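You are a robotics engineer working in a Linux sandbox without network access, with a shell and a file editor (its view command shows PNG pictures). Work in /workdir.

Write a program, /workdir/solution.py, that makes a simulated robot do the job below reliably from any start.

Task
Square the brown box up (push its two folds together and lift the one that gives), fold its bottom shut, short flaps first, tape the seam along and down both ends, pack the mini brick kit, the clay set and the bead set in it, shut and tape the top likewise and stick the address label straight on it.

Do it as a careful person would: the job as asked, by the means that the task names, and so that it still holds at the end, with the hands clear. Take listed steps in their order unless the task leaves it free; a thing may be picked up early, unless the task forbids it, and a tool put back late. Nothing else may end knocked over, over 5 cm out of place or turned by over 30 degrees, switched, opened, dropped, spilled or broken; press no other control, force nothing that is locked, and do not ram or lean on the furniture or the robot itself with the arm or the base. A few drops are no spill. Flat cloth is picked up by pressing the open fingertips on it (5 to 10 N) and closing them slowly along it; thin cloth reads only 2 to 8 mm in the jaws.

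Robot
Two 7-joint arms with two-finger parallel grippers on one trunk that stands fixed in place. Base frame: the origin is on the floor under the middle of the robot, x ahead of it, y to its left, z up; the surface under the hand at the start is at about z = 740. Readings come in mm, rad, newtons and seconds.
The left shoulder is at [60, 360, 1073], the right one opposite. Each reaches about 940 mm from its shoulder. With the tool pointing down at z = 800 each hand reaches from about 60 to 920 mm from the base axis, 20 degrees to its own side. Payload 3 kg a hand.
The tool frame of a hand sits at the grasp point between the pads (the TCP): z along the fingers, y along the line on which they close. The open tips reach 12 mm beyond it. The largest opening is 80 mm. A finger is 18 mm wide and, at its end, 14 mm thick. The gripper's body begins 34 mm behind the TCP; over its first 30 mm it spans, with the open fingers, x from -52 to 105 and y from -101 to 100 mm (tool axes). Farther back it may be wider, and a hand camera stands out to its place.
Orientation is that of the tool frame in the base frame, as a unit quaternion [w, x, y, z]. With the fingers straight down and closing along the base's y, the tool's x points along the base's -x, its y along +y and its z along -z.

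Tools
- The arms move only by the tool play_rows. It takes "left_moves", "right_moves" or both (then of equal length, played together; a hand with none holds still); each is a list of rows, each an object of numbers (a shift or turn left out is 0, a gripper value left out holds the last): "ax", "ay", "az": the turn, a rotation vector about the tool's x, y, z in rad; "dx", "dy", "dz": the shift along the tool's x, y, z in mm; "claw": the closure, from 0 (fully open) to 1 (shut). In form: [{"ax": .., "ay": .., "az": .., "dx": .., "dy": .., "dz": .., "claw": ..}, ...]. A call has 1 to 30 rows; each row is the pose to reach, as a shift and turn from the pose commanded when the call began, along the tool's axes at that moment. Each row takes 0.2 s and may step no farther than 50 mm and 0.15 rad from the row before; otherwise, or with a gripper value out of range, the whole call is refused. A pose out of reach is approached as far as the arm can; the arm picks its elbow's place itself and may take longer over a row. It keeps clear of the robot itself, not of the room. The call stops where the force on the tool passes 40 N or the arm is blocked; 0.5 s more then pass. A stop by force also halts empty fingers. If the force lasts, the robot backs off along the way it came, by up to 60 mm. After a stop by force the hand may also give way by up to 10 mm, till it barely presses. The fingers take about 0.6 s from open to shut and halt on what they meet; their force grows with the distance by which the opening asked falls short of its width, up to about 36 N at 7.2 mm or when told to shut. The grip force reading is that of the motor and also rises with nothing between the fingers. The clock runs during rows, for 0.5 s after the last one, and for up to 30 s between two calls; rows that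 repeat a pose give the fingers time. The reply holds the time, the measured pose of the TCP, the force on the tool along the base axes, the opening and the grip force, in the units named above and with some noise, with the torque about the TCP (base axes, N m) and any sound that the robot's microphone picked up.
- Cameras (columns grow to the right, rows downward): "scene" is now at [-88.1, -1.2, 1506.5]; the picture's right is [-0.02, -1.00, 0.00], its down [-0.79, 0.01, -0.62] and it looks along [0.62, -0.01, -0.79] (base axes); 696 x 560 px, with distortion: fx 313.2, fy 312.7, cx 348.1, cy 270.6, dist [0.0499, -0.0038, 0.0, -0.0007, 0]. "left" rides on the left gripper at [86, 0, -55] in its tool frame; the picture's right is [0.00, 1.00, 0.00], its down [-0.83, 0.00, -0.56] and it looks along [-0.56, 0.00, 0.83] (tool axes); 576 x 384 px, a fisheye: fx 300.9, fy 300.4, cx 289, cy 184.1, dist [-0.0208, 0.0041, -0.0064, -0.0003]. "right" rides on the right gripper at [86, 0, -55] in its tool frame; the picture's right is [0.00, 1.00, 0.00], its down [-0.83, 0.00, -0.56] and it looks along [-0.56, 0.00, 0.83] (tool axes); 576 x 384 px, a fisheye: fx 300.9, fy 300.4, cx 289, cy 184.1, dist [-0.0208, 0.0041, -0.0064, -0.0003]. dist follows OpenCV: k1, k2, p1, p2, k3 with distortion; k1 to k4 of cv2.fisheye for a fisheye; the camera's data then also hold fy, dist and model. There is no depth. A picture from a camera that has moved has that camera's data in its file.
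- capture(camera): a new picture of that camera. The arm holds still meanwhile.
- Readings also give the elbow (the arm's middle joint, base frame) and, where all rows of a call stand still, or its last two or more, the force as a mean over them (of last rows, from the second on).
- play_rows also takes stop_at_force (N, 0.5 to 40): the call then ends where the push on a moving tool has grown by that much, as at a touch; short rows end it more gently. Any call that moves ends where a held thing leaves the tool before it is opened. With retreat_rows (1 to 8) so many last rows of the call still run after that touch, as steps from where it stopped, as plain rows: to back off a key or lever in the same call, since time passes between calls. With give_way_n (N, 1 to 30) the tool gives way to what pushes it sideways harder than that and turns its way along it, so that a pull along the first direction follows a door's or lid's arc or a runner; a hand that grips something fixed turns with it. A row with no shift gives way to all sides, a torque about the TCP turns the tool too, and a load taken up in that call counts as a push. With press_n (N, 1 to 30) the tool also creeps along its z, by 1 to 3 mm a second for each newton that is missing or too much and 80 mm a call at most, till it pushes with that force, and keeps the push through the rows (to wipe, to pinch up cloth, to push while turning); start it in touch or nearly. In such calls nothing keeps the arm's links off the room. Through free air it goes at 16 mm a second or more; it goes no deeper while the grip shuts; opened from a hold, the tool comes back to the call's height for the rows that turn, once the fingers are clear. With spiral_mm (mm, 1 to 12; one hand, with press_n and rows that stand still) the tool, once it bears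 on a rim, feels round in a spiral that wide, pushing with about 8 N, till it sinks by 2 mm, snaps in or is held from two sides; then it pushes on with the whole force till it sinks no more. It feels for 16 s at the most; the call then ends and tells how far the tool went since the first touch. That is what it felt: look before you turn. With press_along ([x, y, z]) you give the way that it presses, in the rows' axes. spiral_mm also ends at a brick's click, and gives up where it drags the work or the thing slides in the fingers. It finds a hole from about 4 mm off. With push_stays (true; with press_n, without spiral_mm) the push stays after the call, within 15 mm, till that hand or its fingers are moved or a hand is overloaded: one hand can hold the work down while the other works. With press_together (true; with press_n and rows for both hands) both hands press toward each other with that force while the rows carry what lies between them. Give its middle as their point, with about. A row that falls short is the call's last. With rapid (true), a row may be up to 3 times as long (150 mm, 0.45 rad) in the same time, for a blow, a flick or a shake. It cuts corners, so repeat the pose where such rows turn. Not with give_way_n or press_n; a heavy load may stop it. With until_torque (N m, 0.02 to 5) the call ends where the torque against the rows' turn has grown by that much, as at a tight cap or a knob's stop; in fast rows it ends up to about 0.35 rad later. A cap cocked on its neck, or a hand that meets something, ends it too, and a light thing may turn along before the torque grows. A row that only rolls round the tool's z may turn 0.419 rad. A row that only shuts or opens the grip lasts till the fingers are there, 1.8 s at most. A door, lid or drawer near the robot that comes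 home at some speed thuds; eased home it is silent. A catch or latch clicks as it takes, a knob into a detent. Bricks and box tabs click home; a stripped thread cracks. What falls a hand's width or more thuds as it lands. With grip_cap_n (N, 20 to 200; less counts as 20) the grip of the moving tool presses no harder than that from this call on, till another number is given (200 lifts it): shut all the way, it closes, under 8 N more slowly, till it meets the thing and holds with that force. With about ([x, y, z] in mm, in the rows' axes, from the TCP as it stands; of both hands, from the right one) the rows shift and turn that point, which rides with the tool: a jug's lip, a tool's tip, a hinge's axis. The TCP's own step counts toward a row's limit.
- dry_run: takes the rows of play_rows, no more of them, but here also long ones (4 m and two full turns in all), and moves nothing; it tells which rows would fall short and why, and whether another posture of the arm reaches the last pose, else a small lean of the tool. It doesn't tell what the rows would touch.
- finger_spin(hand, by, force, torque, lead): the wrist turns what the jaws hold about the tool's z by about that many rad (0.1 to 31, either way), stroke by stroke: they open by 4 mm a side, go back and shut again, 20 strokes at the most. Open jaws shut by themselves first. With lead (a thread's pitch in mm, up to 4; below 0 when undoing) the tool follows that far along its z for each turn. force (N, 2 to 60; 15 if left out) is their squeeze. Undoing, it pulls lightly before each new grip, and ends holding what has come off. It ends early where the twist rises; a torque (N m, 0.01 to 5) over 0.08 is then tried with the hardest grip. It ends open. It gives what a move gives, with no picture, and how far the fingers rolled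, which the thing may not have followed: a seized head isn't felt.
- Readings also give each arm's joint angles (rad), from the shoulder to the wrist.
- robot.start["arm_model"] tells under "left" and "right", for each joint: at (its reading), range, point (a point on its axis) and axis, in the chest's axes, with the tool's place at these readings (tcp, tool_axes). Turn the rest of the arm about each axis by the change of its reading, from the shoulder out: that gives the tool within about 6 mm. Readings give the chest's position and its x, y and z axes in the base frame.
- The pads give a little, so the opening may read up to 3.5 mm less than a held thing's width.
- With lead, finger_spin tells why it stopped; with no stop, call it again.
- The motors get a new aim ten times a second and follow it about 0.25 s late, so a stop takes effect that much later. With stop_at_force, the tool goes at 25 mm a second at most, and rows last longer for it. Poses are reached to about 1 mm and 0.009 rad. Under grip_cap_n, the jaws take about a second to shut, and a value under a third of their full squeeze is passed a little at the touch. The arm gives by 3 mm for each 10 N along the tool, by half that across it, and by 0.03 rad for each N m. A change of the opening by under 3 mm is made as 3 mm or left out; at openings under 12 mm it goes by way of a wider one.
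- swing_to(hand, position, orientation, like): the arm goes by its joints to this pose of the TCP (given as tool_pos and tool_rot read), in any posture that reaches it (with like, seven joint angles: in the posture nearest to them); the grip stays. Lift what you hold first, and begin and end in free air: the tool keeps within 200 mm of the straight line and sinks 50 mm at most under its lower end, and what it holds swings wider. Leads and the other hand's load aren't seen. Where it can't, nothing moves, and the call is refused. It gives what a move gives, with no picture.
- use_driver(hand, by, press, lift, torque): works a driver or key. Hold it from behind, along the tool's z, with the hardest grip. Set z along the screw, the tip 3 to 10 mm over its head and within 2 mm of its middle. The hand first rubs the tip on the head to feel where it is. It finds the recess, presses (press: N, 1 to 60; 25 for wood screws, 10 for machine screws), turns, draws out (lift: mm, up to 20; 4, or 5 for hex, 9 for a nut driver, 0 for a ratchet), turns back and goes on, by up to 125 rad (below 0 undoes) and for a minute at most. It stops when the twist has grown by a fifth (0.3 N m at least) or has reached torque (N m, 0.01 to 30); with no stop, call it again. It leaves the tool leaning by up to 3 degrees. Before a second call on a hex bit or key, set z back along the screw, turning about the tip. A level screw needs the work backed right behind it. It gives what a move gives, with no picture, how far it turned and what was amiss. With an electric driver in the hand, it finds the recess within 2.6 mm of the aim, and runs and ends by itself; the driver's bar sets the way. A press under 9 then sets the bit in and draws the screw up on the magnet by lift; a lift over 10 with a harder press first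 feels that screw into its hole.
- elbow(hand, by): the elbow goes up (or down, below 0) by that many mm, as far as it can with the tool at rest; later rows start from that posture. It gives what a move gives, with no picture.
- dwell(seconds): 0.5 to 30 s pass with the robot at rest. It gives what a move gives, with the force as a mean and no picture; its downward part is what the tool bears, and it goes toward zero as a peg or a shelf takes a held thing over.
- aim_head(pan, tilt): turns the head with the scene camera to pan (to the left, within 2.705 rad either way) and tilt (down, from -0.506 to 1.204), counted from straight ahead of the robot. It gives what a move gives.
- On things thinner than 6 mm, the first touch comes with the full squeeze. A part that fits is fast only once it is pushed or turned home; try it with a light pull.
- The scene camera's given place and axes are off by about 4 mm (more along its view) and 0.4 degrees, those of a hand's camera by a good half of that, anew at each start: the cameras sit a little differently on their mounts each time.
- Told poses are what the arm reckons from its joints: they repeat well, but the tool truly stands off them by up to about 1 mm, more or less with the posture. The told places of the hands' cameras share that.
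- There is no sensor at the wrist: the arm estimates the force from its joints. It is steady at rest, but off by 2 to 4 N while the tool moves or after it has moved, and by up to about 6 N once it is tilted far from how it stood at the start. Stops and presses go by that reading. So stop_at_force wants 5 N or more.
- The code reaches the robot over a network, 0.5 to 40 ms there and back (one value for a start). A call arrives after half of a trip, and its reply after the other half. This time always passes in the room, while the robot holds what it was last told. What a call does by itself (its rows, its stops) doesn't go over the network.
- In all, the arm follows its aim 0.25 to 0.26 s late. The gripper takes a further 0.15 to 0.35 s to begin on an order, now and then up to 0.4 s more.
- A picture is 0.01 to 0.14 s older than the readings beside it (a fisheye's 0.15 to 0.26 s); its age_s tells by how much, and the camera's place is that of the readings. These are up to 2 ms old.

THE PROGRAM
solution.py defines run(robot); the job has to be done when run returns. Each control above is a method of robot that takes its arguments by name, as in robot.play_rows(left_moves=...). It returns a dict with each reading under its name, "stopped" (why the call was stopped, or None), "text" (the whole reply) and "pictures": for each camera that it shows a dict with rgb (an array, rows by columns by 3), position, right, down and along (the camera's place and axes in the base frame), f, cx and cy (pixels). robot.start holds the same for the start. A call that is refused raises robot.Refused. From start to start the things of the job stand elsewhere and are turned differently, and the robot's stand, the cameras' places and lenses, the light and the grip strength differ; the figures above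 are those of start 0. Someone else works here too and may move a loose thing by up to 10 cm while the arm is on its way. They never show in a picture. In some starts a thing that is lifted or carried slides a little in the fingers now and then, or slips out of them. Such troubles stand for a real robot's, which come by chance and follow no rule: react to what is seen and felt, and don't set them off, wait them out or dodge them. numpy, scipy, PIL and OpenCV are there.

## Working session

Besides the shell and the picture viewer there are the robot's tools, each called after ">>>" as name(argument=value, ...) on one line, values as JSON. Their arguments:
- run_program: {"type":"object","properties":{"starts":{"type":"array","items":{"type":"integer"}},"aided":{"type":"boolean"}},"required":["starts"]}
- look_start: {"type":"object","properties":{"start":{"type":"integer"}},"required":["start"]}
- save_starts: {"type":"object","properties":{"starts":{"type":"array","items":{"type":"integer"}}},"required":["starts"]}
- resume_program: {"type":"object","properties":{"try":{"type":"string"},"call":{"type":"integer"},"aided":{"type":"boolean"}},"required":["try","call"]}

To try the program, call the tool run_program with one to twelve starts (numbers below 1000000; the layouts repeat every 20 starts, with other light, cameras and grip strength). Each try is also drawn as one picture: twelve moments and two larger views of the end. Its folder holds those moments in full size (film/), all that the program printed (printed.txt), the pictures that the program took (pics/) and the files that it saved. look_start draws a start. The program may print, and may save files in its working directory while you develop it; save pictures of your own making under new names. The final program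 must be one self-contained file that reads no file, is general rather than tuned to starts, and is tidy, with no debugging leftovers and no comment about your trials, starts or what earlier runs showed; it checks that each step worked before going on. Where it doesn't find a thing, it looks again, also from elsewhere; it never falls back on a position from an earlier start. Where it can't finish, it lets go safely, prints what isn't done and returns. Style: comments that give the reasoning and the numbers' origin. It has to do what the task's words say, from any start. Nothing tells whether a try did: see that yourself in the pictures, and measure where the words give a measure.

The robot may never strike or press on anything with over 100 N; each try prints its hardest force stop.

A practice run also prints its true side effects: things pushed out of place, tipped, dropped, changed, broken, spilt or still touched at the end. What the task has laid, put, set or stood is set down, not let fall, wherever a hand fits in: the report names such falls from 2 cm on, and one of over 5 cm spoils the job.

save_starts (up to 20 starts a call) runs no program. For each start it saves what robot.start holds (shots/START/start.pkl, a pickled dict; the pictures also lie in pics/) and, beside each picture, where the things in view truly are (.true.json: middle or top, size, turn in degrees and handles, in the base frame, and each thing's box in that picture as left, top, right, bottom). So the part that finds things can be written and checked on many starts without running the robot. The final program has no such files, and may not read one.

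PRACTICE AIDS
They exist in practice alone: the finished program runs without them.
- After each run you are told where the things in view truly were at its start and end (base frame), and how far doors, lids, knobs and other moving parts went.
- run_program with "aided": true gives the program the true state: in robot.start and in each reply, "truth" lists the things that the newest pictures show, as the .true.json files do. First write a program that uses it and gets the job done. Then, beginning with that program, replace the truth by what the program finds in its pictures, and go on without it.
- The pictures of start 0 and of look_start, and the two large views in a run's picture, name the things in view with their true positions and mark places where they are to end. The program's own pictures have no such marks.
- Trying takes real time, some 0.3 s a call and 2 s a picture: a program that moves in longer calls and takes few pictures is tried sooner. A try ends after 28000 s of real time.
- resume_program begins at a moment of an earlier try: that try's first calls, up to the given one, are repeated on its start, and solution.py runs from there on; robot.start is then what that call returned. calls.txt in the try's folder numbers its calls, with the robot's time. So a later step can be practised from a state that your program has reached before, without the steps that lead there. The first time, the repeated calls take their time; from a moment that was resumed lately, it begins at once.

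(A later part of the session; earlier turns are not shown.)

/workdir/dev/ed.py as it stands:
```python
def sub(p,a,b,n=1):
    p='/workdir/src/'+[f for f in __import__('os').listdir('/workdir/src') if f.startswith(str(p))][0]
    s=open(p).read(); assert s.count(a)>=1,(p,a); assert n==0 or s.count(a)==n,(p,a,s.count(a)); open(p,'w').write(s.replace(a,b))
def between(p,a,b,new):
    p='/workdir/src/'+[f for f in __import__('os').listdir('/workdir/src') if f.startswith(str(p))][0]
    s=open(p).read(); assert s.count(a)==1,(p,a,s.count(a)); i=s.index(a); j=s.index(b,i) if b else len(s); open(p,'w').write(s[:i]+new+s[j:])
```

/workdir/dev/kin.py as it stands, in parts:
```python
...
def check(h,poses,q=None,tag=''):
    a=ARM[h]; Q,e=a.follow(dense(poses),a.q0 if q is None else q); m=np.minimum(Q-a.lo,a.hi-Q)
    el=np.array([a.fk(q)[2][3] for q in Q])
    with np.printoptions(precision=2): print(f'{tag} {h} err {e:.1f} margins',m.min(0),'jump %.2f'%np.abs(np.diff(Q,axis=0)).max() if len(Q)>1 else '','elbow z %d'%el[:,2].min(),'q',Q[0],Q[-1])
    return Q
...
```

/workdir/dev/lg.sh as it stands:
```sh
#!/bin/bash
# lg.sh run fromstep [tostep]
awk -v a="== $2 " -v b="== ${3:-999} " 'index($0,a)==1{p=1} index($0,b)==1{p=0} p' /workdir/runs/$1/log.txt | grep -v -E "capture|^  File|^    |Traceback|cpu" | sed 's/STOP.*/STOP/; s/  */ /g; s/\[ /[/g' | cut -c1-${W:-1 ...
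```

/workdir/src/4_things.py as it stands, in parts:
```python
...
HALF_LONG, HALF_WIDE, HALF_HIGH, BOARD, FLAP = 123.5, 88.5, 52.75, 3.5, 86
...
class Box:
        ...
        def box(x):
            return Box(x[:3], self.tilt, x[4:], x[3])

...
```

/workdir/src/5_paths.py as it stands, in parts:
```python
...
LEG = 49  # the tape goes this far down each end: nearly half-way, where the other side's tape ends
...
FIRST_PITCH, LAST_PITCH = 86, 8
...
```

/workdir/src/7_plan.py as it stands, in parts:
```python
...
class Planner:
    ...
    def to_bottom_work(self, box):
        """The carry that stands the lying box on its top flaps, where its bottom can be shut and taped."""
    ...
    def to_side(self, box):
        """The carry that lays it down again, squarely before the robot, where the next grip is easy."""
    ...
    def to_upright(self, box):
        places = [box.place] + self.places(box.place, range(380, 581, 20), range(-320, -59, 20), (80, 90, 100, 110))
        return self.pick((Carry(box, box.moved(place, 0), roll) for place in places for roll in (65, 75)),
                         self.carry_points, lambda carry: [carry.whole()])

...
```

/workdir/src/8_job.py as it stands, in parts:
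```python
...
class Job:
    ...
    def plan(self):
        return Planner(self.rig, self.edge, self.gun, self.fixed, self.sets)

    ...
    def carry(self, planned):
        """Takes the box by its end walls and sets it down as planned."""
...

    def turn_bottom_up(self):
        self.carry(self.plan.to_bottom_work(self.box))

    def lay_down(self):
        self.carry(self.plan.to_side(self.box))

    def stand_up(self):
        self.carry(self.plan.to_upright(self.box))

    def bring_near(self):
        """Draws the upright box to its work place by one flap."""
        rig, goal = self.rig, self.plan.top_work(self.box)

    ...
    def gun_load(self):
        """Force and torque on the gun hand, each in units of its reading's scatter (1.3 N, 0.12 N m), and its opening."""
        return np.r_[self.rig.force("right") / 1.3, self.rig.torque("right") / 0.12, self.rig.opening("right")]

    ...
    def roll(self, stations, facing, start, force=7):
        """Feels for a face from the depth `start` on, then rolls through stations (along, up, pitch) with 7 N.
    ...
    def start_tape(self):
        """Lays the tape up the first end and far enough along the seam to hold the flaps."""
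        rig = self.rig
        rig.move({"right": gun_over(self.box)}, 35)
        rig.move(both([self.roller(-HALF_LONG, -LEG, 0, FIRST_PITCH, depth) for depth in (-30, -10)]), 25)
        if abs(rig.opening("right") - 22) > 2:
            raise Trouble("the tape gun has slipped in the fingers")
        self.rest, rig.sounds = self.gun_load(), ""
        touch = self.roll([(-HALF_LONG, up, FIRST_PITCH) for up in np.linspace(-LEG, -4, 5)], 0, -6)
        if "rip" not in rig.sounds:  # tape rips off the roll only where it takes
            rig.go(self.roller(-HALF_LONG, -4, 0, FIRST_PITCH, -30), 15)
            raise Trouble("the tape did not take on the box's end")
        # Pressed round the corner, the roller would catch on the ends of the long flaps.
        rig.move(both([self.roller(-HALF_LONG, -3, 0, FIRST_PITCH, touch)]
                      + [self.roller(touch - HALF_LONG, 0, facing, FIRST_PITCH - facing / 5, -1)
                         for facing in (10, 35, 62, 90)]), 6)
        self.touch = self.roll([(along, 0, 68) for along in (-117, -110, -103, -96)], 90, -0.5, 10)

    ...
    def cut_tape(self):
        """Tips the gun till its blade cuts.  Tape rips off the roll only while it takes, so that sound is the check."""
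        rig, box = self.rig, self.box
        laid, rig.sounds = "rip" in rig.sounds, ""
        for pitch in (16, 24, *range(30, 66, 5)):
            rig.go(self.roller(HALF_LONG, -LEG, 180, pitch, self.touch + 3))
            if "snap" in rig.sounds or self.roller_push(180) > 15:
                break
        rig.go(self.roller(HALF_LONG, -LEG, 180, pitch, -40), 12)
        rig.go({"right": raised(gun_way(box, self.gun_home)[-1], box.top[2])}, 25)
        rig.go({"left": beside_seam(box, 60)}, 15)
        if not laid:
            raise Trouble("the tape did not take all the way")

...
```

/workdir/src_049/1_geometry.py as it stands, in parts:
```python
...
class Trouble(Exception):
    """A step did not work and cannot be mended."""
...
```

```bash
cd /workdir; PYTHONPATH=dev python - <<'E'
from ed import *
sub(8,'''    def turn_bottom_up(self):
        self.carry(self.plan.to_bottom_work(self.box))

    def lay_down(self):
        self.carry(self.plan.to_side(self.box))

    def stand_up(self):
        self.carry(self.plan.to_upright(self.box))
''','''    def turn_bottom_up(self):
        if self.box.tilt == 90:
            self.carry(self.plan.to_bottom_work(self.box))

    def lay_down(self):
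        if self.box.tilt == 180:
            self.carry(self.plan.to_side(self.box))

    def stand_up(self):
        if self.box.tilt == 90:
            self.carry(self.plan.to_upright(self.box))
''')
E
cat dev/build.py; cat dev/harness.py 2>/dev/null | head -120; ls dev
```

```text
"""build.py [stop=K] [from=runs/NNN_startN:K] [extra=file] [final]"""
import sys,glob,pickle,base64,os
a=dict((x.split('=')+[''])[:2] for x in sys.argv[1:])
s='\n\n'.join(open(f).read().rstrip('\n')+'\n' for f in sorted(glob.glob('/workdir/src/[1-9]_*.py')))
if 'final' not in a:
    res=None
    if 'from' in a:
        d,k=a['from'].split(':'); d=d if d.startswith('runs') else 'runs/'+d
        m=pickle.load(open(f'/workdir/{d}/marks.pkl','rb'))[int(k)]; m=pickle.dumps({**pickle.loads(m),**({'k':int(a['k'])} if 'k' in a else {})}); res=base64.b64encode(m).decode(); print('resume',d,'call',pickle.loads(m)['n'])
    s+=open('/workdir/dev/harness.py').read()+f"RESUME={res!r}\nSTOP={a.get('stop',99)}\nRETRY={a.get('retry',1)}\n"
    if 'extra' in a: s+=open(a['extra']).read()
compile(s,'solution.py','exec'); open('/workdir/solution.py','w').write(s); os.system('date +%T')


# ================================================================================== DEV HARNESS
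import pickle, base64, time, traceback, sys, builtins
np.set_printoptions(suppress=True, precision=1, linewidth=220)
LOG = open('log.txt', 'w')
def log(*a):
    LOG.write(' '.join(str(x) for x in a).replace('np.float64', '') + '\n'); LOG.flush()
class Proxy:
    def __init__(s, robot, n, T):
        s.r = robot; s.n = n; s.T = T; s.Refused = robot.Refused; s.start = dict(robot.start); s.note(s.start); s.clock = s.start.get('clock', 0); s.last = s.start
    def note(s, r):
        for t in r.get('truth') or []: s.T[t['name']] = t
    def __getattr__(s, name):
        f = getattr(s.r, name)
        def g(**k):
            fr = sys._getframe(1); where = []
            while fr:
                if fr.f_code.co_name not in ('call', 'g', '<lambda>', 'run', '<module>', 'move', 'go') and fr.f_locals.get('self').__class__.__name__ in ('Job', 'Rig'): where.append(fr.f_code.co_name)
                fr = fr.f_back
            try: r = f(**k)
            except s.r.Refused as e:
                log('   REFUSED', name, e); raise
            s.n += 1
            for t in r.get('truth') or []:
                old = s.T.get(t['name'])
                if old and t['name'] in ('red tape gun', 'mini brick kit', 'clay set', 'bead set', 'label feeder', 'brown box'):
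                    d = norm(np.subtract(t['centre'], old['centre'])); rr = r if 'left_tool_pos' in r else s.last
                    near = min(norm(np.subtract(rr[h + '_tool_pos'], old['centre'])) for h in HANDS)
                    if d > 15 and max(rr[h + '_finger_force'] for h in HANDS) < 4 and (t['name'] != 'brown box' or max(norm(rr[h + '_ft_force']) for h in HANDS) < 6 and where[:1] not in (['carry'], ['open_up'], ['set_creases'])):
                        log(f"   MOVED {t['name']} {old['centre']} -> {t['centre']} yaw {old['yaw']}->{t['yaw']} tilt {t.get('tilt')} hand at {near:.0f}")
            s.note(r)
            if name == 'play_rows' and 'left_joint angles' in s.last: record('rows', k, {h: (s.last[h + '_joint angles'], r[h + '_joint angles'], s.rig.aim[h]) for h in HANDS}, r['stopped'] or 'out of reach' in r['text'])
            if name == 'dry_run':
                log(f'  #{s.n} dry', *k, r['text'][:330] if 'short' in r['text'] else 'ok'); return r
            if name == 'capture': log(f'  #{s.n} capture', k['camera']); return r
            s.clock = r['clock']; s.last = r
            o = f"  #{s.n} {r['clock']:.0f}s {where[0] if where else ''}{'' if name == 'play_rows' else ' ' + name}"
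            for h in HANDS:
                if h + '_moves' in k or k.get('hand') == h or norm(r[h + '_ft_force']) > 6:
                    o += f" {h[0].upper()}{np.round(r[h + '_tool_pos']).astype(int)} F{np.round(r[h + '_ft_force']).astype(int)} w{r[h + '_grip_width']:.1f}"
                    if norm(r[h + '_wrist_torque']) > .45: o += f" T{np.array(r[h + '_wrist_torque'])}"
            for t in r.get('truth') or []:
                for h in HANDS:
                    if t['name'] in ('red tape gun', 'mini brick kit', 'clay set', 'bead set', 'address label') and r[h + '_finger_force'] > 4:
                        w, x, y, z = r[h + '_tool_rot']; d = (np.array(t['centre']) - r[h + '_tool_pos']) @ Rotation.from_quat([x, y, z, w]).as_matrix()
                        if norm(d) < 90: o += f" {t['name'][-3:]}@{np.round(d).astype(int)} y{t['yaw']:.0f} t{t.get('tilt', 0):.0f} g{r[h + '_finger_force']:.0f}"
            (cl, rl), (cr, rr) = (s.arms[h].balls(np.array([r[h + '_joint angles']])) for h in HANDS); d = cdist(cl[0], cr[0]) - rl[:, None] - rr
            bad = r['stopped'] or 'out of reach' in r['text']
            if d.min() < 40 or bad: o += f" gap{d.min():.0f}{tuple(int(x) for x in np.unravel_index(d.argmin(), d.shape))}"
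            if bad or name == 'swing_to': o += ''.join(f" q{h[0]}{np.array(r[h + '_joint angles'])}" for h in HANDS if bad or h == k['hand'])
            if r['stopped']: o += ' STOP ' + str(r['stopped'])
            for line in r['text'].splitlines():
                if line.startswith('heard') or 'out of reach' in line: o += ' | ' + line[:420]
            log(o + ' ' + s.brief())
            return r
        return g
    def brief(s):
        if 'brown box left wall' not in s.T: return ''
        T = s.T; o = f"box{np.round(T['brown box']['centre']).astype(int)} y{T['brown box']['yaw']:.0f} w{T['brown box left wall']['now']:.0f} "
        for end in ('bottom', 'top'):
            o += end[0] + ','.join(f"{T[k]['now']:.0f}" if k in T else '?' for k in (f'brown box {w} {end} flap' for w in ('left', 'right', 'back', 'front'))) + ' '
        o = o.replace('  ', ' ')
        if o == getattr(s, 'said', None): return ''
        s.said = o; return o
    def box_place(s):
        T = s.T
        if not all(f'brown box {w} wall' in T for w in ('back',)): return None
        a, b = np.array(T['brown box']['centre']), np.array(T['brown box back wall']['centre'])
        return np.r_[(a + b) / 2, T['brown box']['yaw'], T['brown box']['tilt']]
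TRUE_NAMES = {'brown box': 'brown box', 'brick kit': 'mini brick kit', 'tape gun': 'red tape gun', 'leaflet': 'box leaflet'}
def true_place(k, g):
    c = vec(*g['centre'][:2], g['yaw'])
    if k == 'brown box': c[:2] += 85 * heading(c[2])[:2]; c[2] += 180
    if k == 'box leaflet': c[2] += 90; c[:2] -= 92 * heading(c[2])[:2]
    if k == 'address label': c[2] += 270
    return c
RECORD = open('record.pkl', 'wb')
def record(*a): pickle.dump(a, RECORD); RECORD.flush()
def instrument(P):
    v0 = View.__init__
    def init(self, pic, balls, cast=None, shift=0.0):
        v0(self, pic, balls, cast, shift); self.n = P.n; record('view', P.n, {k: v for k, v in pic.items() if k != 'rgb'}, balls, cast, shift)
    View.__init__ = init
    f0 = Thing.find
    def find(self, views):
        record('find', self.name, self.place, [v.n for v in views], dict(P.T))
        t = time.process_time(); ok = f0(self, views); k = TRUE_NAMES.get(self.name, self.name); o = f'  find {self.name}: {self.place if ok else "NO"} ({time.process_time() - t:.1f}s)'
        if ok and k in P.T:
            e = self.place - true_place(k, P.T[k]); e[2] = wrap(e[2], 180); o += f' err {e}'
        log(o); return ok
    Thing.find = find
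    r0 = Box.refit
    def refit(self, views, *a, **k):
        record('refit', freeze(self), [v.n for v in views], a, k, dict(P.T))
        box, match = r0(self, views, *a, **k)
        log(f'  refit {self.place} -> {box.place} skew {box.skew:.1f} flaps {box.flaps.round()} match {match:.2f} true {P.box_place()}'); return box, match
    Box.refit = refit
def run(robot):
    state = pickle.loads(base64.b64decode(RESUME)) if RESUME else None
    P = Proxy(robot, state['n'] if state else 0, state['T'] if state else {})
    if state:
        P.start.update({k: v for k, v in state['last'].items() if k not in P.start}); P.start['arm_model'] = state['arm_model']
    job = Job(P); P.rig = job.rig; P.arms = job.rig.arms; instrument(P)
    if state:
        job.__dict__.update(thaw(state['job'])); job.rig.aim, job.rig.casts, job.rig.first = state['aim'], state['casts'], state['first']; job.rig.shifts = state.get('shifts', {})
    first = state['k'] if state else 0; marks = {}; stages0 = job.stages; skip = [first]
    class Halt(BaseException): pass
    def mark(k):
        marks.setdefault(k, pickle.dumps(dict(k=k, n=P.n, T=P.T, job=freeze({a: b for a, b in job.__dict__.items() if a not in ('rig', 'stages', 'clear_hands')}), aim=job.rig.aim, casts=job.rig.casts, shifts=job.rig.shifts, first=job.rig.first,
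                                     arm_model=P.start['arm_model'], last={a: b for a, b in P.last.items() if a not in ('pictures', 'truth')})))
        pickle.dump(marks, open('marks.pkl', 'wb'))
    def wrapped(k, step):
        def f():
            if k < skip[0]: return
            skip[0] = 0; t = time.process_time(); mark(k)
            if k >= STOP: raise Halt
            log(f'== {k} {step.__name__} (call {P.n}, {P.clock:.0f}s)')
            try: step()
            except Exception as e:
all.sh
base0.py
build.py
c2.py
c3.py
cal.py
col.py
core.py
crop.py
dbg.py
e1.py
e10.py
e11.py
e2.py
e3.py
e4.py
e5.py
e6.py
e7.py
e8.py
e9.py
ed.py
harness.py
kin.py
kin2.py
l1.py
l2.py
lay.py
layouts.pkl
lg.sh
lib.py
log.txt
maps.py
mk.sh
mock.py
mont.py
n1.py
n2.py
n3.py
n4.py
ortho.py
p1.py
r1.py
r2.py
r3.py
r4.py
rec.py
replay.py
show.sh
slides.py
study.py
study2.py
study3.py
survey.py
t1.py
t2.py
t3.py
t4.py
t5.py
t6.py
t7.py
t8.py
t9.py
tools.py
v1.py
v2.py
v3.py
v4.py
v5.py
v6.py
x1.py
x2.py
x3.py
x4.py
x5.py
x6.py
x7.py
```

```bash
cd /workdir; python dev/build.py from=049_start58:6 stop=13 retry=0
```

```text
05:00:20
resume runs/049_start58 call 122
```

>>> resume_program(try="runs/049_start58", call=122, aided=true)

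```text
start 58: the program ran to its end; ended at 297 s after 124 calls; force stops 0; side effects: none; picture: runs/054_start58/film.png
truly, at the start (base frame, mm): brown box middle [394.0, -231.0, 742.0], turned -86.0 degrees; mini brick kit middle [315.0, 156.0, 760.0], turned -86.0 degrees; brown box inside top [349.0, -234.0, 828.0], turned -86.0 degrees; clay set middle [414.0, 227.0, 760.0], turned 109.0 degrees; bead set middle [642.0, -90.0, 757.0], turned 178.0 degrees; address label middle [437.0, 12.0, 815.0], turned -104.0 degrees; brown box back top flap middle [499.0, -394.0, 752.0], turned to 0.0 degrees (shut 90.0, open 0.0); label feeder middle [463.0, 6.0, 777.0], turned -104.0 degrees; brown box back wall middle [405.0, -400.0, 752.0], turned to 178.0 degrees (shut 90.0, open 0.0); brown box front top flap middle [487.0, -224.0, 742.0], turned to 0.0 degrees (shut 90.0, open 0.0); brown box left top flap middle [481.0, -190.0, 749.0], turned to 0.0 degrees (shut 90.0, open 0.0); brown box left wall middle [391.0, -196.0, 749.0], turned to 2.0 degrees (shut 90.0, open 0.0); red tape gun middle [463.0, -612.0, 769.0], turned 25.0 degrees; brown box back bottom flap middle [312.0, -406.0, 752.0], turned to 0.0 degrees (shut 90.0, open 0.0); brown box front bottom flap middle [300.0, -237.0, 742.0], turned to 0.0 degrees (shut 90.0, open 0.0); brown box left bottom flap middle [302.0, -202.0, 749.0], turned to 0.0 degrees (shut 90.0, open 0.0)
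truly, at the end (base frame, mm): brown box middle [368.0, -176.0, 876.0], turned -110.0 degrees; mini brick kit middle [315.0, 156.0, 760.0], turned -86.0 degrees; clay set middle [414.0, 227.0, 760.0], turned 109.0 degrees; bead set middle [642.0, -90.0, 757.0], turned 178.0 degrees; address label middle [437.0, 12.0, 815.0], turned -104.0 degrees; brown box front bottom flap middle [408.0, -191.0, 927.0], turned to 90.4 degrees (shut 90.0, open 0.0); red tape gun middle [461.0, -609.0, 769.0], turned 25.0 degrees; brown box back bottom flap middle [489.0, -225.0, 927.0], turned to 90.2 degrees (shut 90.0, open 0.0); brown box right bottom flap middle [423.0, -283.0, 920.0], turned to 94.3 degrees (shut 90.0, open 0.0); brown box right wall middle [408.0, -323.0, 876.0], turned to 88.4 degrees (shut 90.0, open 0.0); brown box back wall middle [530.0, -240.0, 876.0], turned to 91.6 degrees (shut 90.0, open 0.0); brown box front top flap middle [368.0, -177.0, 783.0], turned to 0.7 degrees (shut 90.0, open 0.0); brown box right top flap middle [407.0, -323.0, 787.0], turned to -0.0 degrees (shut 90.0, open 0.0); brown box back top flap middle [529.0, -239.0, 783.0], turned to 1.5 degrees (shut 90.0, open 0.0); label feeder middle [463.0, 6.0, 777.0], turned -104.0 degrees
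truly, parts that move: brown box back top flap turns from 90 (shut) to 0 (open) degrees: 0 at the start, 0 to 5.2 on the way, 1.5 at the end; brown box back wall turns from 90 (shut) to 0 (open) degrees: 178 at the start, 45.3 to 178 on the way, 91.6 at the end; brown box front top flap turns from 90 (shut) to 0 (open) degrees: 0 at the start, -1 to 0.7 on the way, 0.7 at the end; brown box left top flap turns from 90 (shut) to 0 (open) degrees: 0 at the start, 0 to 0 on the way, 0 at the end; brown box left wall turns from 90 (shut) to 0 (open) degrees: 2 at the start, 2 to 134.7 on the way, 88.3 at the end; brown box back bottom flap turns from 90 (shut) to 0 (open) degrees: 0 at the start, 0 to 90.4 on the way, 90.2 at the end; brown box front bottom flap turns from 90 (shut) to 0 (open) degrees: 0 at the start, 0 to 90.4 on the way, 90.4 at the end; brown box left bottom flap turns from 90 (shut) to 0 (open) degrees: 0 at the start, 0 to 165.7 on the way, 93.9 at the end
```

```bash
cd /workdir; W=200 dev/lg.sh 054_start58 7 13 | sed 's/box\[.*//'
```

```text
== 7 fetch_gun (call 160, 192s)
 #161 196s enter L[430 -250 943] F[0 3 17] w80.0 T[-0.5 -0. -0.2] R[440 -635 1130] F[1 1 0] w63.9 
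 #162 dry right_moves left_moves ok
 #163 198s take_gun L[430 -250 943] F[-1 4 17] w80.0 T[-0.6 -0.1 -0.2] R[440 -637 879] F[1 1 0] w63.9 
 find tape gun: [459.5 -609.1 25.3] (0.0s) err [-3.5 2.9 0.3]
 #165 200s take_gun L[430 -250 943] F[-1 4 17] w80.0 T[-0.6 -0. -0.2] R[424 -645 814] F[1 2 1] w63.9 
 #166 202s take_gun L[430 -250 943] F[-1 4 17] w80.0 T[-0.6 -0.1 -0.2] R[425 -645 769] F[1 0 1] w63.9 
 #167 203s grip L[430 -250 943] F[-1 3 17] w80.0 T[-0.6 -0.1 -0.2] R[424 -645 769] F[1 0 1] w32.0 
 #168 205s take_gun L[430 -250 943] F[-1 3 17] w80.0 T[-0.6 -0.1 -0.2] R[441 -637 769] F[0 1 -1] w32.0 
 #169 206s grip L[430 -250 943] F[-1 3 17] w80.0 T[-0.6 -0.1 -0.1] R[440 -637 769] F[1 0 0] w22.1 gun@[-30 17 10] y25 t0 g22 
 #170 210s take_gun L[430 -250 943] F[0 6 18] w80.0 T[-0.5 0. -0.2] R[387 -584 886] F[0 -1 -6] w22.1 gun@[-30 17 10] y71 t90 g21 
== 8 start_tape (call 170, 210s)
 #171 216s start_tape L[430 -250 943] F[0 4 17] w80.0 T[-0.5 -0. -0.2] R[507 -58 1121] F[-1 -1 -5] w22.1 gun@[-30 17 10] y71 t90 g21 
 #172 217s start_tape L[430 -250 943] F[1 3 17] w80.0 T[-0.5 -0. -0.3] R[514 -20 1115] F[0 0 -6] w22.1 gun@[-30 17 10] y71 t90 g21 
 #173 219s start_tape L[430 -250 943] F[-1 4 17] w80.0 T[-0.6 0. -0.1] R[503 -48 1056] F[0 0 -5] w22.1 gun@[-30 17 10] y73 t90 g21 
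 #174 220s roll L[430 -250 943] F[0 3 17] w80.0 T[-0.6 0. -0.1] R[502 -51 1056] F[-1 0 -5] w22.1 gun@[-30 17 10] y72 t90 g21 
 #175 220s roll L[430 -250 943] F[-1 3 17] w80.0 T[-0.5 -0. -0.1] R[502 -54 1056] F[0 0 -4] w22.1 gun@[-29 17 11] y73 t90 g21 
 #176 221s roll L[430 -250 943] F[-1 3 17] w80.0 T[-0.5 -0. -0.1] R[501 -56 1056] F[0 0 -4] w22.1 gun@[-31 17 10] y73 t90 g21 
 #177 222s roll L[430 -250 943] F[-1 3 17] w80.0 T[-0.5 -0.1 -0.1] R[500 -59 1056] F[1 -1 -4] w22.1 gun@[-30 17 10] y73 t90 g21 
 #178 222s roll L[430 -250 943] F[0 2 17] w80.0 T[-0.6 -0. -0.1] R[499 -61 1057] F[1 1 -4] w22.1 gun@[-30 17 10] y72 t90 g21 
 #179 223s roll L[430 -250 943] F[-1 3 17] w80.0 T[-0.6 -0. -0.1] R[498 -63 1057] F[1 3 -5] w22.1 T[0.4 -0.2 0. ] gun@[-30 17 10] y71 t90 g21 
 #180 224s roll L[430 -250 943] F[-1 2 17] w80.0 T[-0.6 -0. -0.1] R[497 -65 1057] F[1 4 -4] w22.3 T[0.5 -0.3 0. ] gun@[-30 17 10] y71 t90 g21 | heard: rip 
 #181 225s roll L[430 -250 943] F[0 2 17] w80.0 T[-0.6 -0. -0.1] R[496 -68 1057] F[0 3 -4] w22.3 T[0.5 -0.4 -0.1] gun@[-30 19 10] y70 t90 g21 gap39(14, 15) 
 #182 225s roll L[430 -250 943] F[0 3 17] w80.0 T[-0.6 -0. -0.1] R[495 -71 1057] F[0 4 -4] w22.8 T[0.5 -0.5 0. ] gun@[-30 19 10] y69 t90 g21 gap38(14, 15) 
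 #183 226s roll L[430 -250 943] F[-1 2 17] w80.0 T[-0.6 -0. -0.1] R[496 -72 1056] F[0 5 -4] w22.8 T[0.5 -0.4 0.1] gun@[-29 19 10] y70 t90 g21 gap38(14, 15) 
 #184 227s roll L[430 -250 943] F[-1 2 17] w80.0 T[-0.6 -0. -0.1] R[496 -73 1068] F[-1 4 -6] w23.0 T[0.3 -0.4 -0. ] gun@[-30 19 10] y67 t90 g21 | heard: rip 
 #185 228s roll L[430 -250 943] F[-1 3 17] w80.0 T[-0.6 -0. -0.1] R[495 -73 1079] F[0 5 -6] w23.0 T[0.5 -0.4 0. ] gun@[-30 20 10] y67 t89 g21 
 #186 229s roll L[430 -250 943] F[-1 2 16] w80.0 T[-0.6 -0.1 -0.1] R[495 -74 1090] F[0 3 -5] w23.0 T[0.4 -0.3 0. ] gun@[-30 19 10] y67 t89 g22 | heard: rip 
 #187 230s roll L[430 -250 943] F[0 2 17] w80.0 T[-0.6 -0. -0.1] R[495 -74 1102] F[1 4 -5] w23.0 T[0.4 -0.3 0. ] gun@[-30 20 10] y66 t89 g21 
 #188 234s start_tape L[430 -250 943] F[-1 2 17] w80.0 T[-0.5 -0.1 -0.1] R[474 -131 1116] F[0 1 -5] w22.1 gun@[-32 17 10] y70 t90 g20 gap38(8, 16) 
 #189 234s roll L[430 -250 943] F[-1 2 16] w80.0 T[-0.6 -0. -0.1] R[475 -127 1116] F[0 -1 -5] w22.1 gun@[-31 18 11] y70 t90 g21 gap37(8, 16) 
 #190 235s roll L[430 -250 943] F[-1 3 17] w80.0 T[-0.5 -0. -0.1] R[476 -127 1114] F[0 0 -5] w22.1 gun@[-32 18 10] y70 t90 g21 gap37(8, 16) 
 #191 236s roll L[430 -250 943] F[0 2 17] w80.0 T[-0.5 -0. -0.1] R[476 -127 1114] F[0 -1 -3] w22.1 gun@[-32 17 11] y70 t90 g21 gap37(8, 16) 
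 #192 237s roll L[430 -250 943] F[0 2 17] w80.0 T[-0.6 -0. -0.2] R[476 -126 1114] F[0 0 1] w22.1 gun@[-31 18 11] y70 t90 g21 gap37(8, 16) | heard: rip 
 #193 237s roll L[430 -250 943] F[0 2 16] w80.0 T[-0.6 -0. -0.1] R[476 -127 1113] F[0 2 3] w22.1 T[0.2 -0.4 0.1] gun@[-32 17 10] y70 t90 g21 gap37(8, 16) 
 #194 238s roll L[430 -250 943] F[0 3 17] w80.0 T[-0.5 -0. -0.1] R[474 -134 1113] F[1 2 4] w22.1 gun@[-31 17 11] y70 t90 g21 gap38(8, 16) 
 #195 239s roll L[430 -250 943] F[0 3 16] w80.0 T[-0.6 -0. -0.1] R[472 -140 1113] F[0 2 4] w22.1 gun@[-31 18 11] y70 t90 g21 gap39(8, 16) 
 #196 240s roll L[430 -250 943] F[0 3 17] w80.0 T[-0.6 0. -0.1] R[469 -146 1114] F[-1 1 4] w22.1 gun@[-31 17 11] y70 t90 g22 
== 9 make_way (call 196, 240s)
 #197 242s make_way L[394 -175 951] F[1 3 -2] w80.0 T[-0.5 0. -0.3] gun@[-31 18 10] y69 t90 g21 
 #198 243s hold_down L[394 -175 947] F[1 3 -2] w80.0 T[-0.5 0. -0.3] gun@[-31 18 10] y69 t90 g22 
 #199 244s hold_down L[394 -175 944] F[0 3 -2] w80.0 T[-0.5 -0. -0.4] gun@[-31 18 10] y69 t90 g21 
 #200 244s hold_down L[394 -174 944] F[1 4 3] w80.0 T[-0.4 0. -0.3] gun@[-31 18 10] y69 t90 g22 
 #201 245s hold_down L[394 -174 944] F[1 5 8] w80.0 T[-0.4 0. -0.3] gun@[-31 18 10] y69 t90 g21 
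 #202 246s hold_down L[394 -174 943] F[1 6 13] w80.0 T[-0.4 -0. -0.3] gun@[-31 18 10] y69 t90 g21 
== 10 finish_tape (call 202, 246s)
 #203 247s roll L[394 -174 943] F[1 6 13] w80.0 T[-0.4 0. -0.3] R[469 -146 1114] F[0 0 1] w22.3 gun@[-31 18 10] y69 t90 g21 
 #204 247s roll L[394 -174 943] F[1 6 13] w80.0 T[-0.4 0. -0.3] R[469 -147 1113] F[0 0 2] w22.3 gun@[-31 18 11] y69 t90 g21 
 #205 249s roll L[394 -174 943] F[1 6 12] w80.0 T[-0.4 -0. -0.2] R[460 -170 1112] F[0 2 3] w22.3 gun@[-32 18 11] y69 t90 g21 | heard: rip 
 #206 250s roll L[393 -174 943] F[1 7 13] w80.0 T[-0.4 0. -0.4] R[452 -194 1109] F[0 2 3] w22.3 T[0.4 -0.3 0.1] gun@[-32 18 10] y69 t90 g21 | heard: rip 
 #207 251s roll L[393 -174 944] F[1 6 12] w80.0 T[-0.4 0. -0.3] R[444 -217 1107] F[0 1 3] w22.3 gun@[-31 17 10] y69 t90 g21 | heard: rip 
 #208 252s roll L[393 -174 943] F[1 6 13] w80.0 T[-0.4 0. -0.3] R[435 -240 1104] F[1 2 4] w22.3 gun@[-31 18 10] y69 t89 g21 | heard: rip 
 #209 253s roll L[393 -174 944] F[1 6 13] w80.0 T[-0.4 0. -0.3] R[427 -264 1101] F[1 2 5] w22.3 T[0.4 -0.3 0.1] gun@[-31 18 10] y69 t90 g20 | heard: rip 
 #210 254s roll L[393 -174 944] F[0 7 13] w80.0 T[-0.4 0. -0.4] R[419 -286 1097] F[0 1 2] w22.3 gun@[-31 18 10] y69 t89 g21 | heard: rip 
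 #211 255s roll L[393 -174 944] F[1 6 13] w80.0 T[-0.4 0. -0.3] R[411 -309 1094] F[-1 1 2] w22.3 T[0.5 -0.2 0. ] gun@[-31 18 11] y69 t90 g21 | heard: rip 
 #212 256s roll L[393 -175 944] F[0 6 13] w80.0 T[-0.4 0. -0.3] R[403 -332 1090] F[0 2 4] w22.3 T[0.4 -0.4 0.2] gun@[-31 18 10] y69 t90 g21 
 #213 258s roll L[393 -175 944] F[1 6 12] w80.0 T[-0.4 0. -0.3] R[394 -355 1086] F[1 0 3] w22.3 T[0.6 -0.3 0.1] gun@[-31 18 10] y69 t89 g21 | heard: rip 
 #214 259s roll L[393 -175 944] F[1 6 13] w80.0 T[-0.4 0. -0.3] R[386 -377 1081] F[1 0 3] w22.3 T[0.6 -0.4 0.1] gun@[-31 18 10] y69 t89 g21 | heard: rip 
 #215 260s roll L[393 -175 944] F[1 6 12] w80.0 T[-0.4 0. -0.3] R[379 -399 1076] F[0 2 2] w22.5 T[0.6 -0.3 0.2] gun@[-31 18 10] y69 t89 g22 | heard: rip 
 #216 261s roll L[393 -175 944] F[1 6 13] w80.0 T[-0.4 0. -0.3] R[371 -422 1071] F[0 1 1] w22.5 T[0.6 -0.2 0.1] gun@[-31 19 10] y69 t89 g21 | heard: rip 
 #217 267s finish_tape L[393 -175 944] F[1 5 12] w80.0 T[-0.4 0. -0.3] R[345 -495 977] F[-1 0 -5] w22.1 gun@[-32 17 10] y70 t90 g21 
 #218 267s roll L[393 -175 944] F[1 7 14] w80.0 T[-0.4 0. -0.4] R[345 -495 976] F[-3 -3 -5] w22.1 T[-0.5 0.1 0.1] gun@[-32 18 10] y69 t90 g21 | heard: rip 
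 #219 268s roll L[394 -175 944] F[1 6 13] w80.0 T[-0.4 0. -0.3] R[345 -494 977] F[-4 -6 -4] w22.1 T[-0.7 0.1 -0.1] gun@[-32 17 11] y69 t90 g21 
 #220 269s roll L[394 -175 944] F[1 6 13] w80.0 T[-0.4 0. -0.3] R[345 -494 977] F[-3 -5 -4] w22.1 T[-0.6 0.1 -0.1] gun@[-32 17 10] y69 t90 g21 
 #221 270s roll L[394 -175 944] F[1 6 13] w80.0 T[-0.4 -0. -0.3] R[346 -493 967] F[-3 -6 -3] w22.1 T[-0.7 -0. -0. ] gun@[-32 17 10] y69 t90 g21 | heard: rip 
 #222 271s roll L[394 -175 944] F[1 6 13] w80.0 T[-0.4 0. -0.2] R[345 -494 958] F[-3 -6 -2] w22.1 T[-0.6 -0.1 -0.2] gun@[-32 16 10] y69 t90 g21 
 #223 272s roll L[394 -175 944] F[1 6 13] w80.0 T[-0.4 0. -0.3] R[346 -493 948] F[-2 -7 -3] w22.1 T[-0.5 -0.1 0.1] gun@[-32 17 10] y69 t90 g21 | heard: rip 
 #224 273s roll L[394 -175 944] F[1 7 13] w80.0 T[-0.4 0. -0.3] R[345 -493 938] F[-3 -7 -4] w22.1 T[-0.6 0.1 0.2] gun@[-32 17 11] y69 t90 g21 
== 11 cut_tape (call 224, 273s)
 #225 273s cut_tape L[394 -175 944] F[1 6 13] w80.0 T[-0.4 0.1 -0.3] R[349 -483 960] F[-2 -5 -6] w22.3 T[-0.7 0.1 -0.1] gun@[-32 17 10] y69 t90 g22 
 #226 274s cut_tape L[393 -175 944] F[1 5 12] w80.0 T[-0.4 0. -0.2] R[354 -470 982] F[-2 -3 -6] w22.3 T[-0.6 0.1 -0.2] gun@[-32 17 10] y69 t90 g21 
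 #227 275s cut_tape L[393 -175 944] F[1 6 14] w80.0 T[-0.4 0. -0.2] R[357 -459 997] F[-2 -1 -4] w22.3 gun@[-33 17 10] y69 t89 g21 
 #228 276s cut_tape L[393 -175 944] F[1 5 13] w80.0 T[-0.4 0. -0.2] R[361 -449 1008] F[-2 -1 -5] w22.3 T[-0.5 -0.1 0. ] gun@[-33 17 10] y69 t90 g21 
 #229 276s cut_tape L[393 -175 944] F[1 6 13] w80.0 T[-0.4 0. -0.4] R[365 -438 1018] F[-1 -3 -5] w22.3 T[-0.5 0.1 -0. ] gun@[-33 16 10] y68 t89 g21 
 #230 277s cut_tape L[393 -175 944] F[1 6 13] w80.0 T[-0.5 0. -0.3] R[370 -426 1027] F[-1 -2 -5] w22.3 T[-0.4 0.1 -0. ] gun@[-33 17 11] y69 t89 g20 
 #231 278s cut_tape L[394 -175 944] F[1 6 13] w80.0 T[-0.4 0. -0.3] R[373 -414 1035] F[-2 -3 -4] w22.5 T[-0.6 0.1 -0. ] gun@[-33 16 10] y68 t89 g21 | heard: snap 
 #232 279s cut_tape L[393 -175 944] F[1 6 13] w80.0 T[-0.4 0. -0.3] R[360 -452 1035] F[-1 0 -5] w22.5 gun@[-33 17 10] y68 t89 g21 
 #233 282s cut_tape L[394 -175 944] F[1 7 14] w80.0 T[-0.4 0.1 -0.4] R[387 -584 930] F[0 0 -5] w22.3 gun@[-33 17 10] y69 t90 g21 
 #234 283s cut_tape L[395 -175 1004] F[2 3 -3] w80.0 T[-0.5 0. -0.3] gun@[-32 16 10] y69 t91 g21 
== 12 return_gun (call 234, 283s)
 #235 285s set_down R[388 -583 886] F[-1 1 -5] w22.3 gun@[-32 16 10] y69 t91 g21 
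 #236 288s set_down R[438 -638 786] F[0 1 -2] w22.1 gun@[-32 17 11] y25 t0 g21 
 #237 289s feel R[438 -639 783] F[0 1 -2] w22.1 gun@[-32 17 11] y25 t0 g21 
 #238 290s feel R[438 -639 779] F[0 1 -3] w22.1 gun@[-31 17 11] y25 t0 g20 
 #239 291s feel R[438 -639 776] F[1 2 -3] w22.1 gun@[-32 17 11] y25 t0 g21 
 #240 291s feel R[438 -639 773] F[1 1 -3] w22.1 gun@[-32 17 11] y25 t0 g21 
 #241 292s feel R[438 -639 771] F[2 0 -3] w22.1 gun@[-32 17 11] y25 t0 g21 
 #242 293s feel R[438 -639 770] F[1 1 -2] w22.1 gun@[-32 17 11] y25 t0 g21 
 #243 294s feel R[438 -639 770] F[2 1 2] w22.1 gun@[-32 18 11] y25 t0 g21 
 #244 294s feel R[438 -639 770] F[1 3 9] w22.1 gun@[-32 18 11] y25 t0 g20 
 #245 296s grip R[438 -639 770] F[1 1 1] w63.7 
 #246 297s set_down R[438 -639 870] F[1 1 0] w63.7 
== end (call 246, 297s)
```

View /workdir/runs/054_start58/film.png

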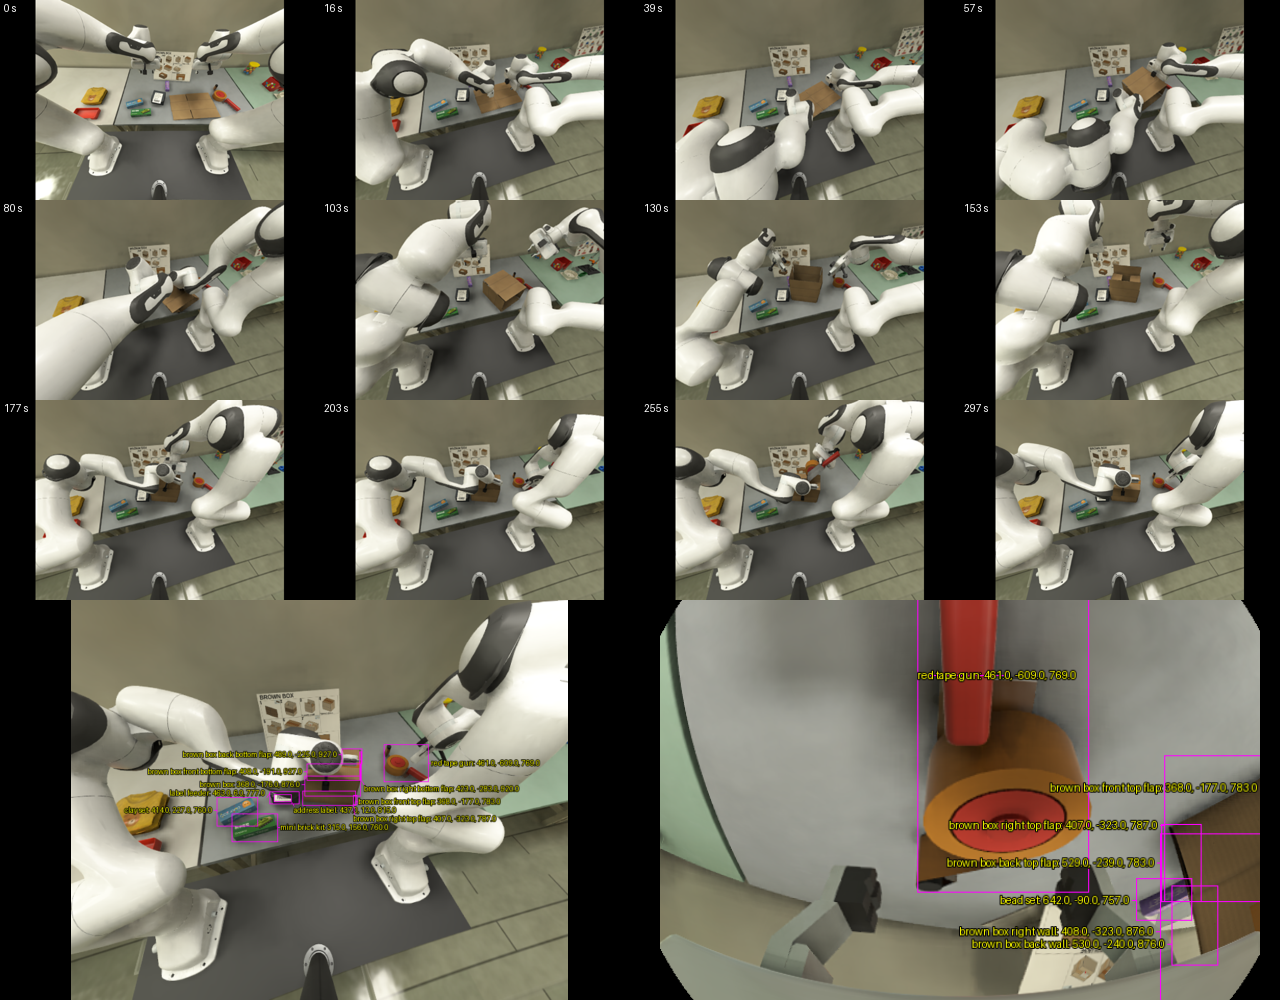

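```bash
cd /workdir; for r in runs/04[789]_start*; do echo $r $(grep -c '== .* cut_tape' $r/log.txt) $(grep -c 'snap' $r/log.txt) $(awk '/== .* cut_tape/{n=0;f=1;next} f&&/cut_tape/{n++} f&&/snap/{printf "%d ",n; f=0}' $r/log.txt); done | column -c 200
```

```text
bash: column: command not found
```

```bash
cd /workdir; for r in runs/04[789]_start*; do echo -n "${r#runs/} $(grep -c '== .* cut_tape' $r/log.txt)/$(grep -c 'snap' $r/log.txt) [$(awk '/== .* cut_tape/{n=0;f=1;next} f&&/cut_tape/{n++} f&&/snap/{printf "%d ",n; f=0}' $r/log.txt)]; "; done; echo; sed -n 120,160p dev/harness.py
```

```text
047_start27 0/0 []; 047_start29 2/4 [5 3 ]; 047_start35 2/3 [5 1 ]; 047_start38 0/0 []; 048_start20 2/3 [5 1 ]; 048_start21 2/4 [5 2 ]; 048_start23 2/3 [5 5 ]; 048_start26 2/2 [5 5 ]; 048_start28 2/3 [5 5 ]; 048_start30 1/1 [5 ]; 048_start34 2/3 [4 5 ]; 048_start58 0/0 []; 049_start20 2/3 [5 4 ]; 049_start24 1/1 [5 ]; 049_start25 1/1 [5 ]; 049_start27 2/3 [5 4 ]; 049_start30 2/3 [4 5 ]; 049_start31 2/3 [5 5 ]; 049_start32 2/3 [5 5 ]; 049_start33 2/4 [5 5 ]; 049_start34 2/3 [4 5 ]; 049_start35 1/1 [5 ]; 049_start36 2/3 [5 5 ]; 049_start58 0/0 []; 
            except Exception as e:
                log(traceback.format_exc()); builtins.print(f'[{k} {step.__name__} call {P.n}]', end=' ')
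                if not RETRY: builtins.print(repr(e)); raise Halt
                raise
            log(f'   cpu {time.process_time() - t:.1f}')
        return f
    count = itertools.count()
    job.stages = lambda: [(what, [wrapped(next(count), step) for step in steps]) for what, steps in stages0()]
    try: job.work(); mark(next(count))
    except Halt: pass
    except Exception: log(traceback.format_exc()); builtins.print(traceback.format_exc()[-400:])
    if 'after' in globals(): after(job, P)
    log(f'== end (call {P.n}, {P.clock:.0f}s)')
def freeze(o):
    if isinstance(o, dict): return {k: freeze(v) for k, v in o.items()}
    if isinstance(o, list): return [freeze(v) for v in o]
    if type(o).__name__ in ('Thing', 'Label', 'Leaflet', 'Box', 'FlatBox'): return {'__class__': type(o).__name__, **o.__dict__}
    return o
def thaw(o):
    if isinstance(o, list): return [thaw(v) for v in o]
    if isinstance(o, dict) and '__class__' in o:
        if o['__class__'] == 'Box': return Box(o['place'], o['tilt'], o['flaps'], o['skew'])
        n = o['name']
        t = FlatBox() if n == 'brown box' else Label() if o['__class__'] == 'Label' else Leaflet() if o['__class__'] == 'Leaflet' else set_of(n) if n in SETS else Thing(n, o['colour'], o['shape'], o['body'])
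        t.place = o['place']; return t
    if isinstance(o, dict): return {k: thaw(v) for k, v in o.items()}
    return o
```

```bash
cd /workdir; PYTHONPATH=dev python - <<'E'
from ed import *
sub(8,'''        self.rest, rig.sounds = self.gun_load(), ""
        self.touch = self.roll([(HALF_LONG, up, LAST_PITCH) for up in np.linspace(-10, -LEG, 5)], 180, -2)
''','''        self.rest = self.gun_load()
        for force in (7, 11):  # tape rips off the roll every 20 mm, but only where it takes
            touch = self.roll([(HALF_LONG, up, LAST_PITCH) for up in (-10, -20)], 180, -2, force)
            rig.sounds = ""
            self.touch = self.roll([(HALF_LONG, up, LAST_PITCH) for up in np.linspace(-20, -LEG, 4)], 180, touch + 1, force)
            if "rip" in rig.sounds:
                break
''')
sub(8,'''        """Tips the gun till its blade cuts.  Tape rips off the roll only while it takes, so that sound is the check."""
        rig, box = self.rig, self.box
        laid, rig.sounds = "rip" in rig.sounds, ""
''','''        """Tips the gun till its blade is heard to cut."""
        rig, box = self.rig, self.box
''')
sub(8,'''        if not laid:
            raise Trouble("the tape did not take all the way")''','''        if "rip" not in rig.sounds or "snap" not in rig.sounds:
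            raise Trouble("the tape was not laid and cut at the box's end")''')
E
python dev/build.py
```

```text
05:13:57
```

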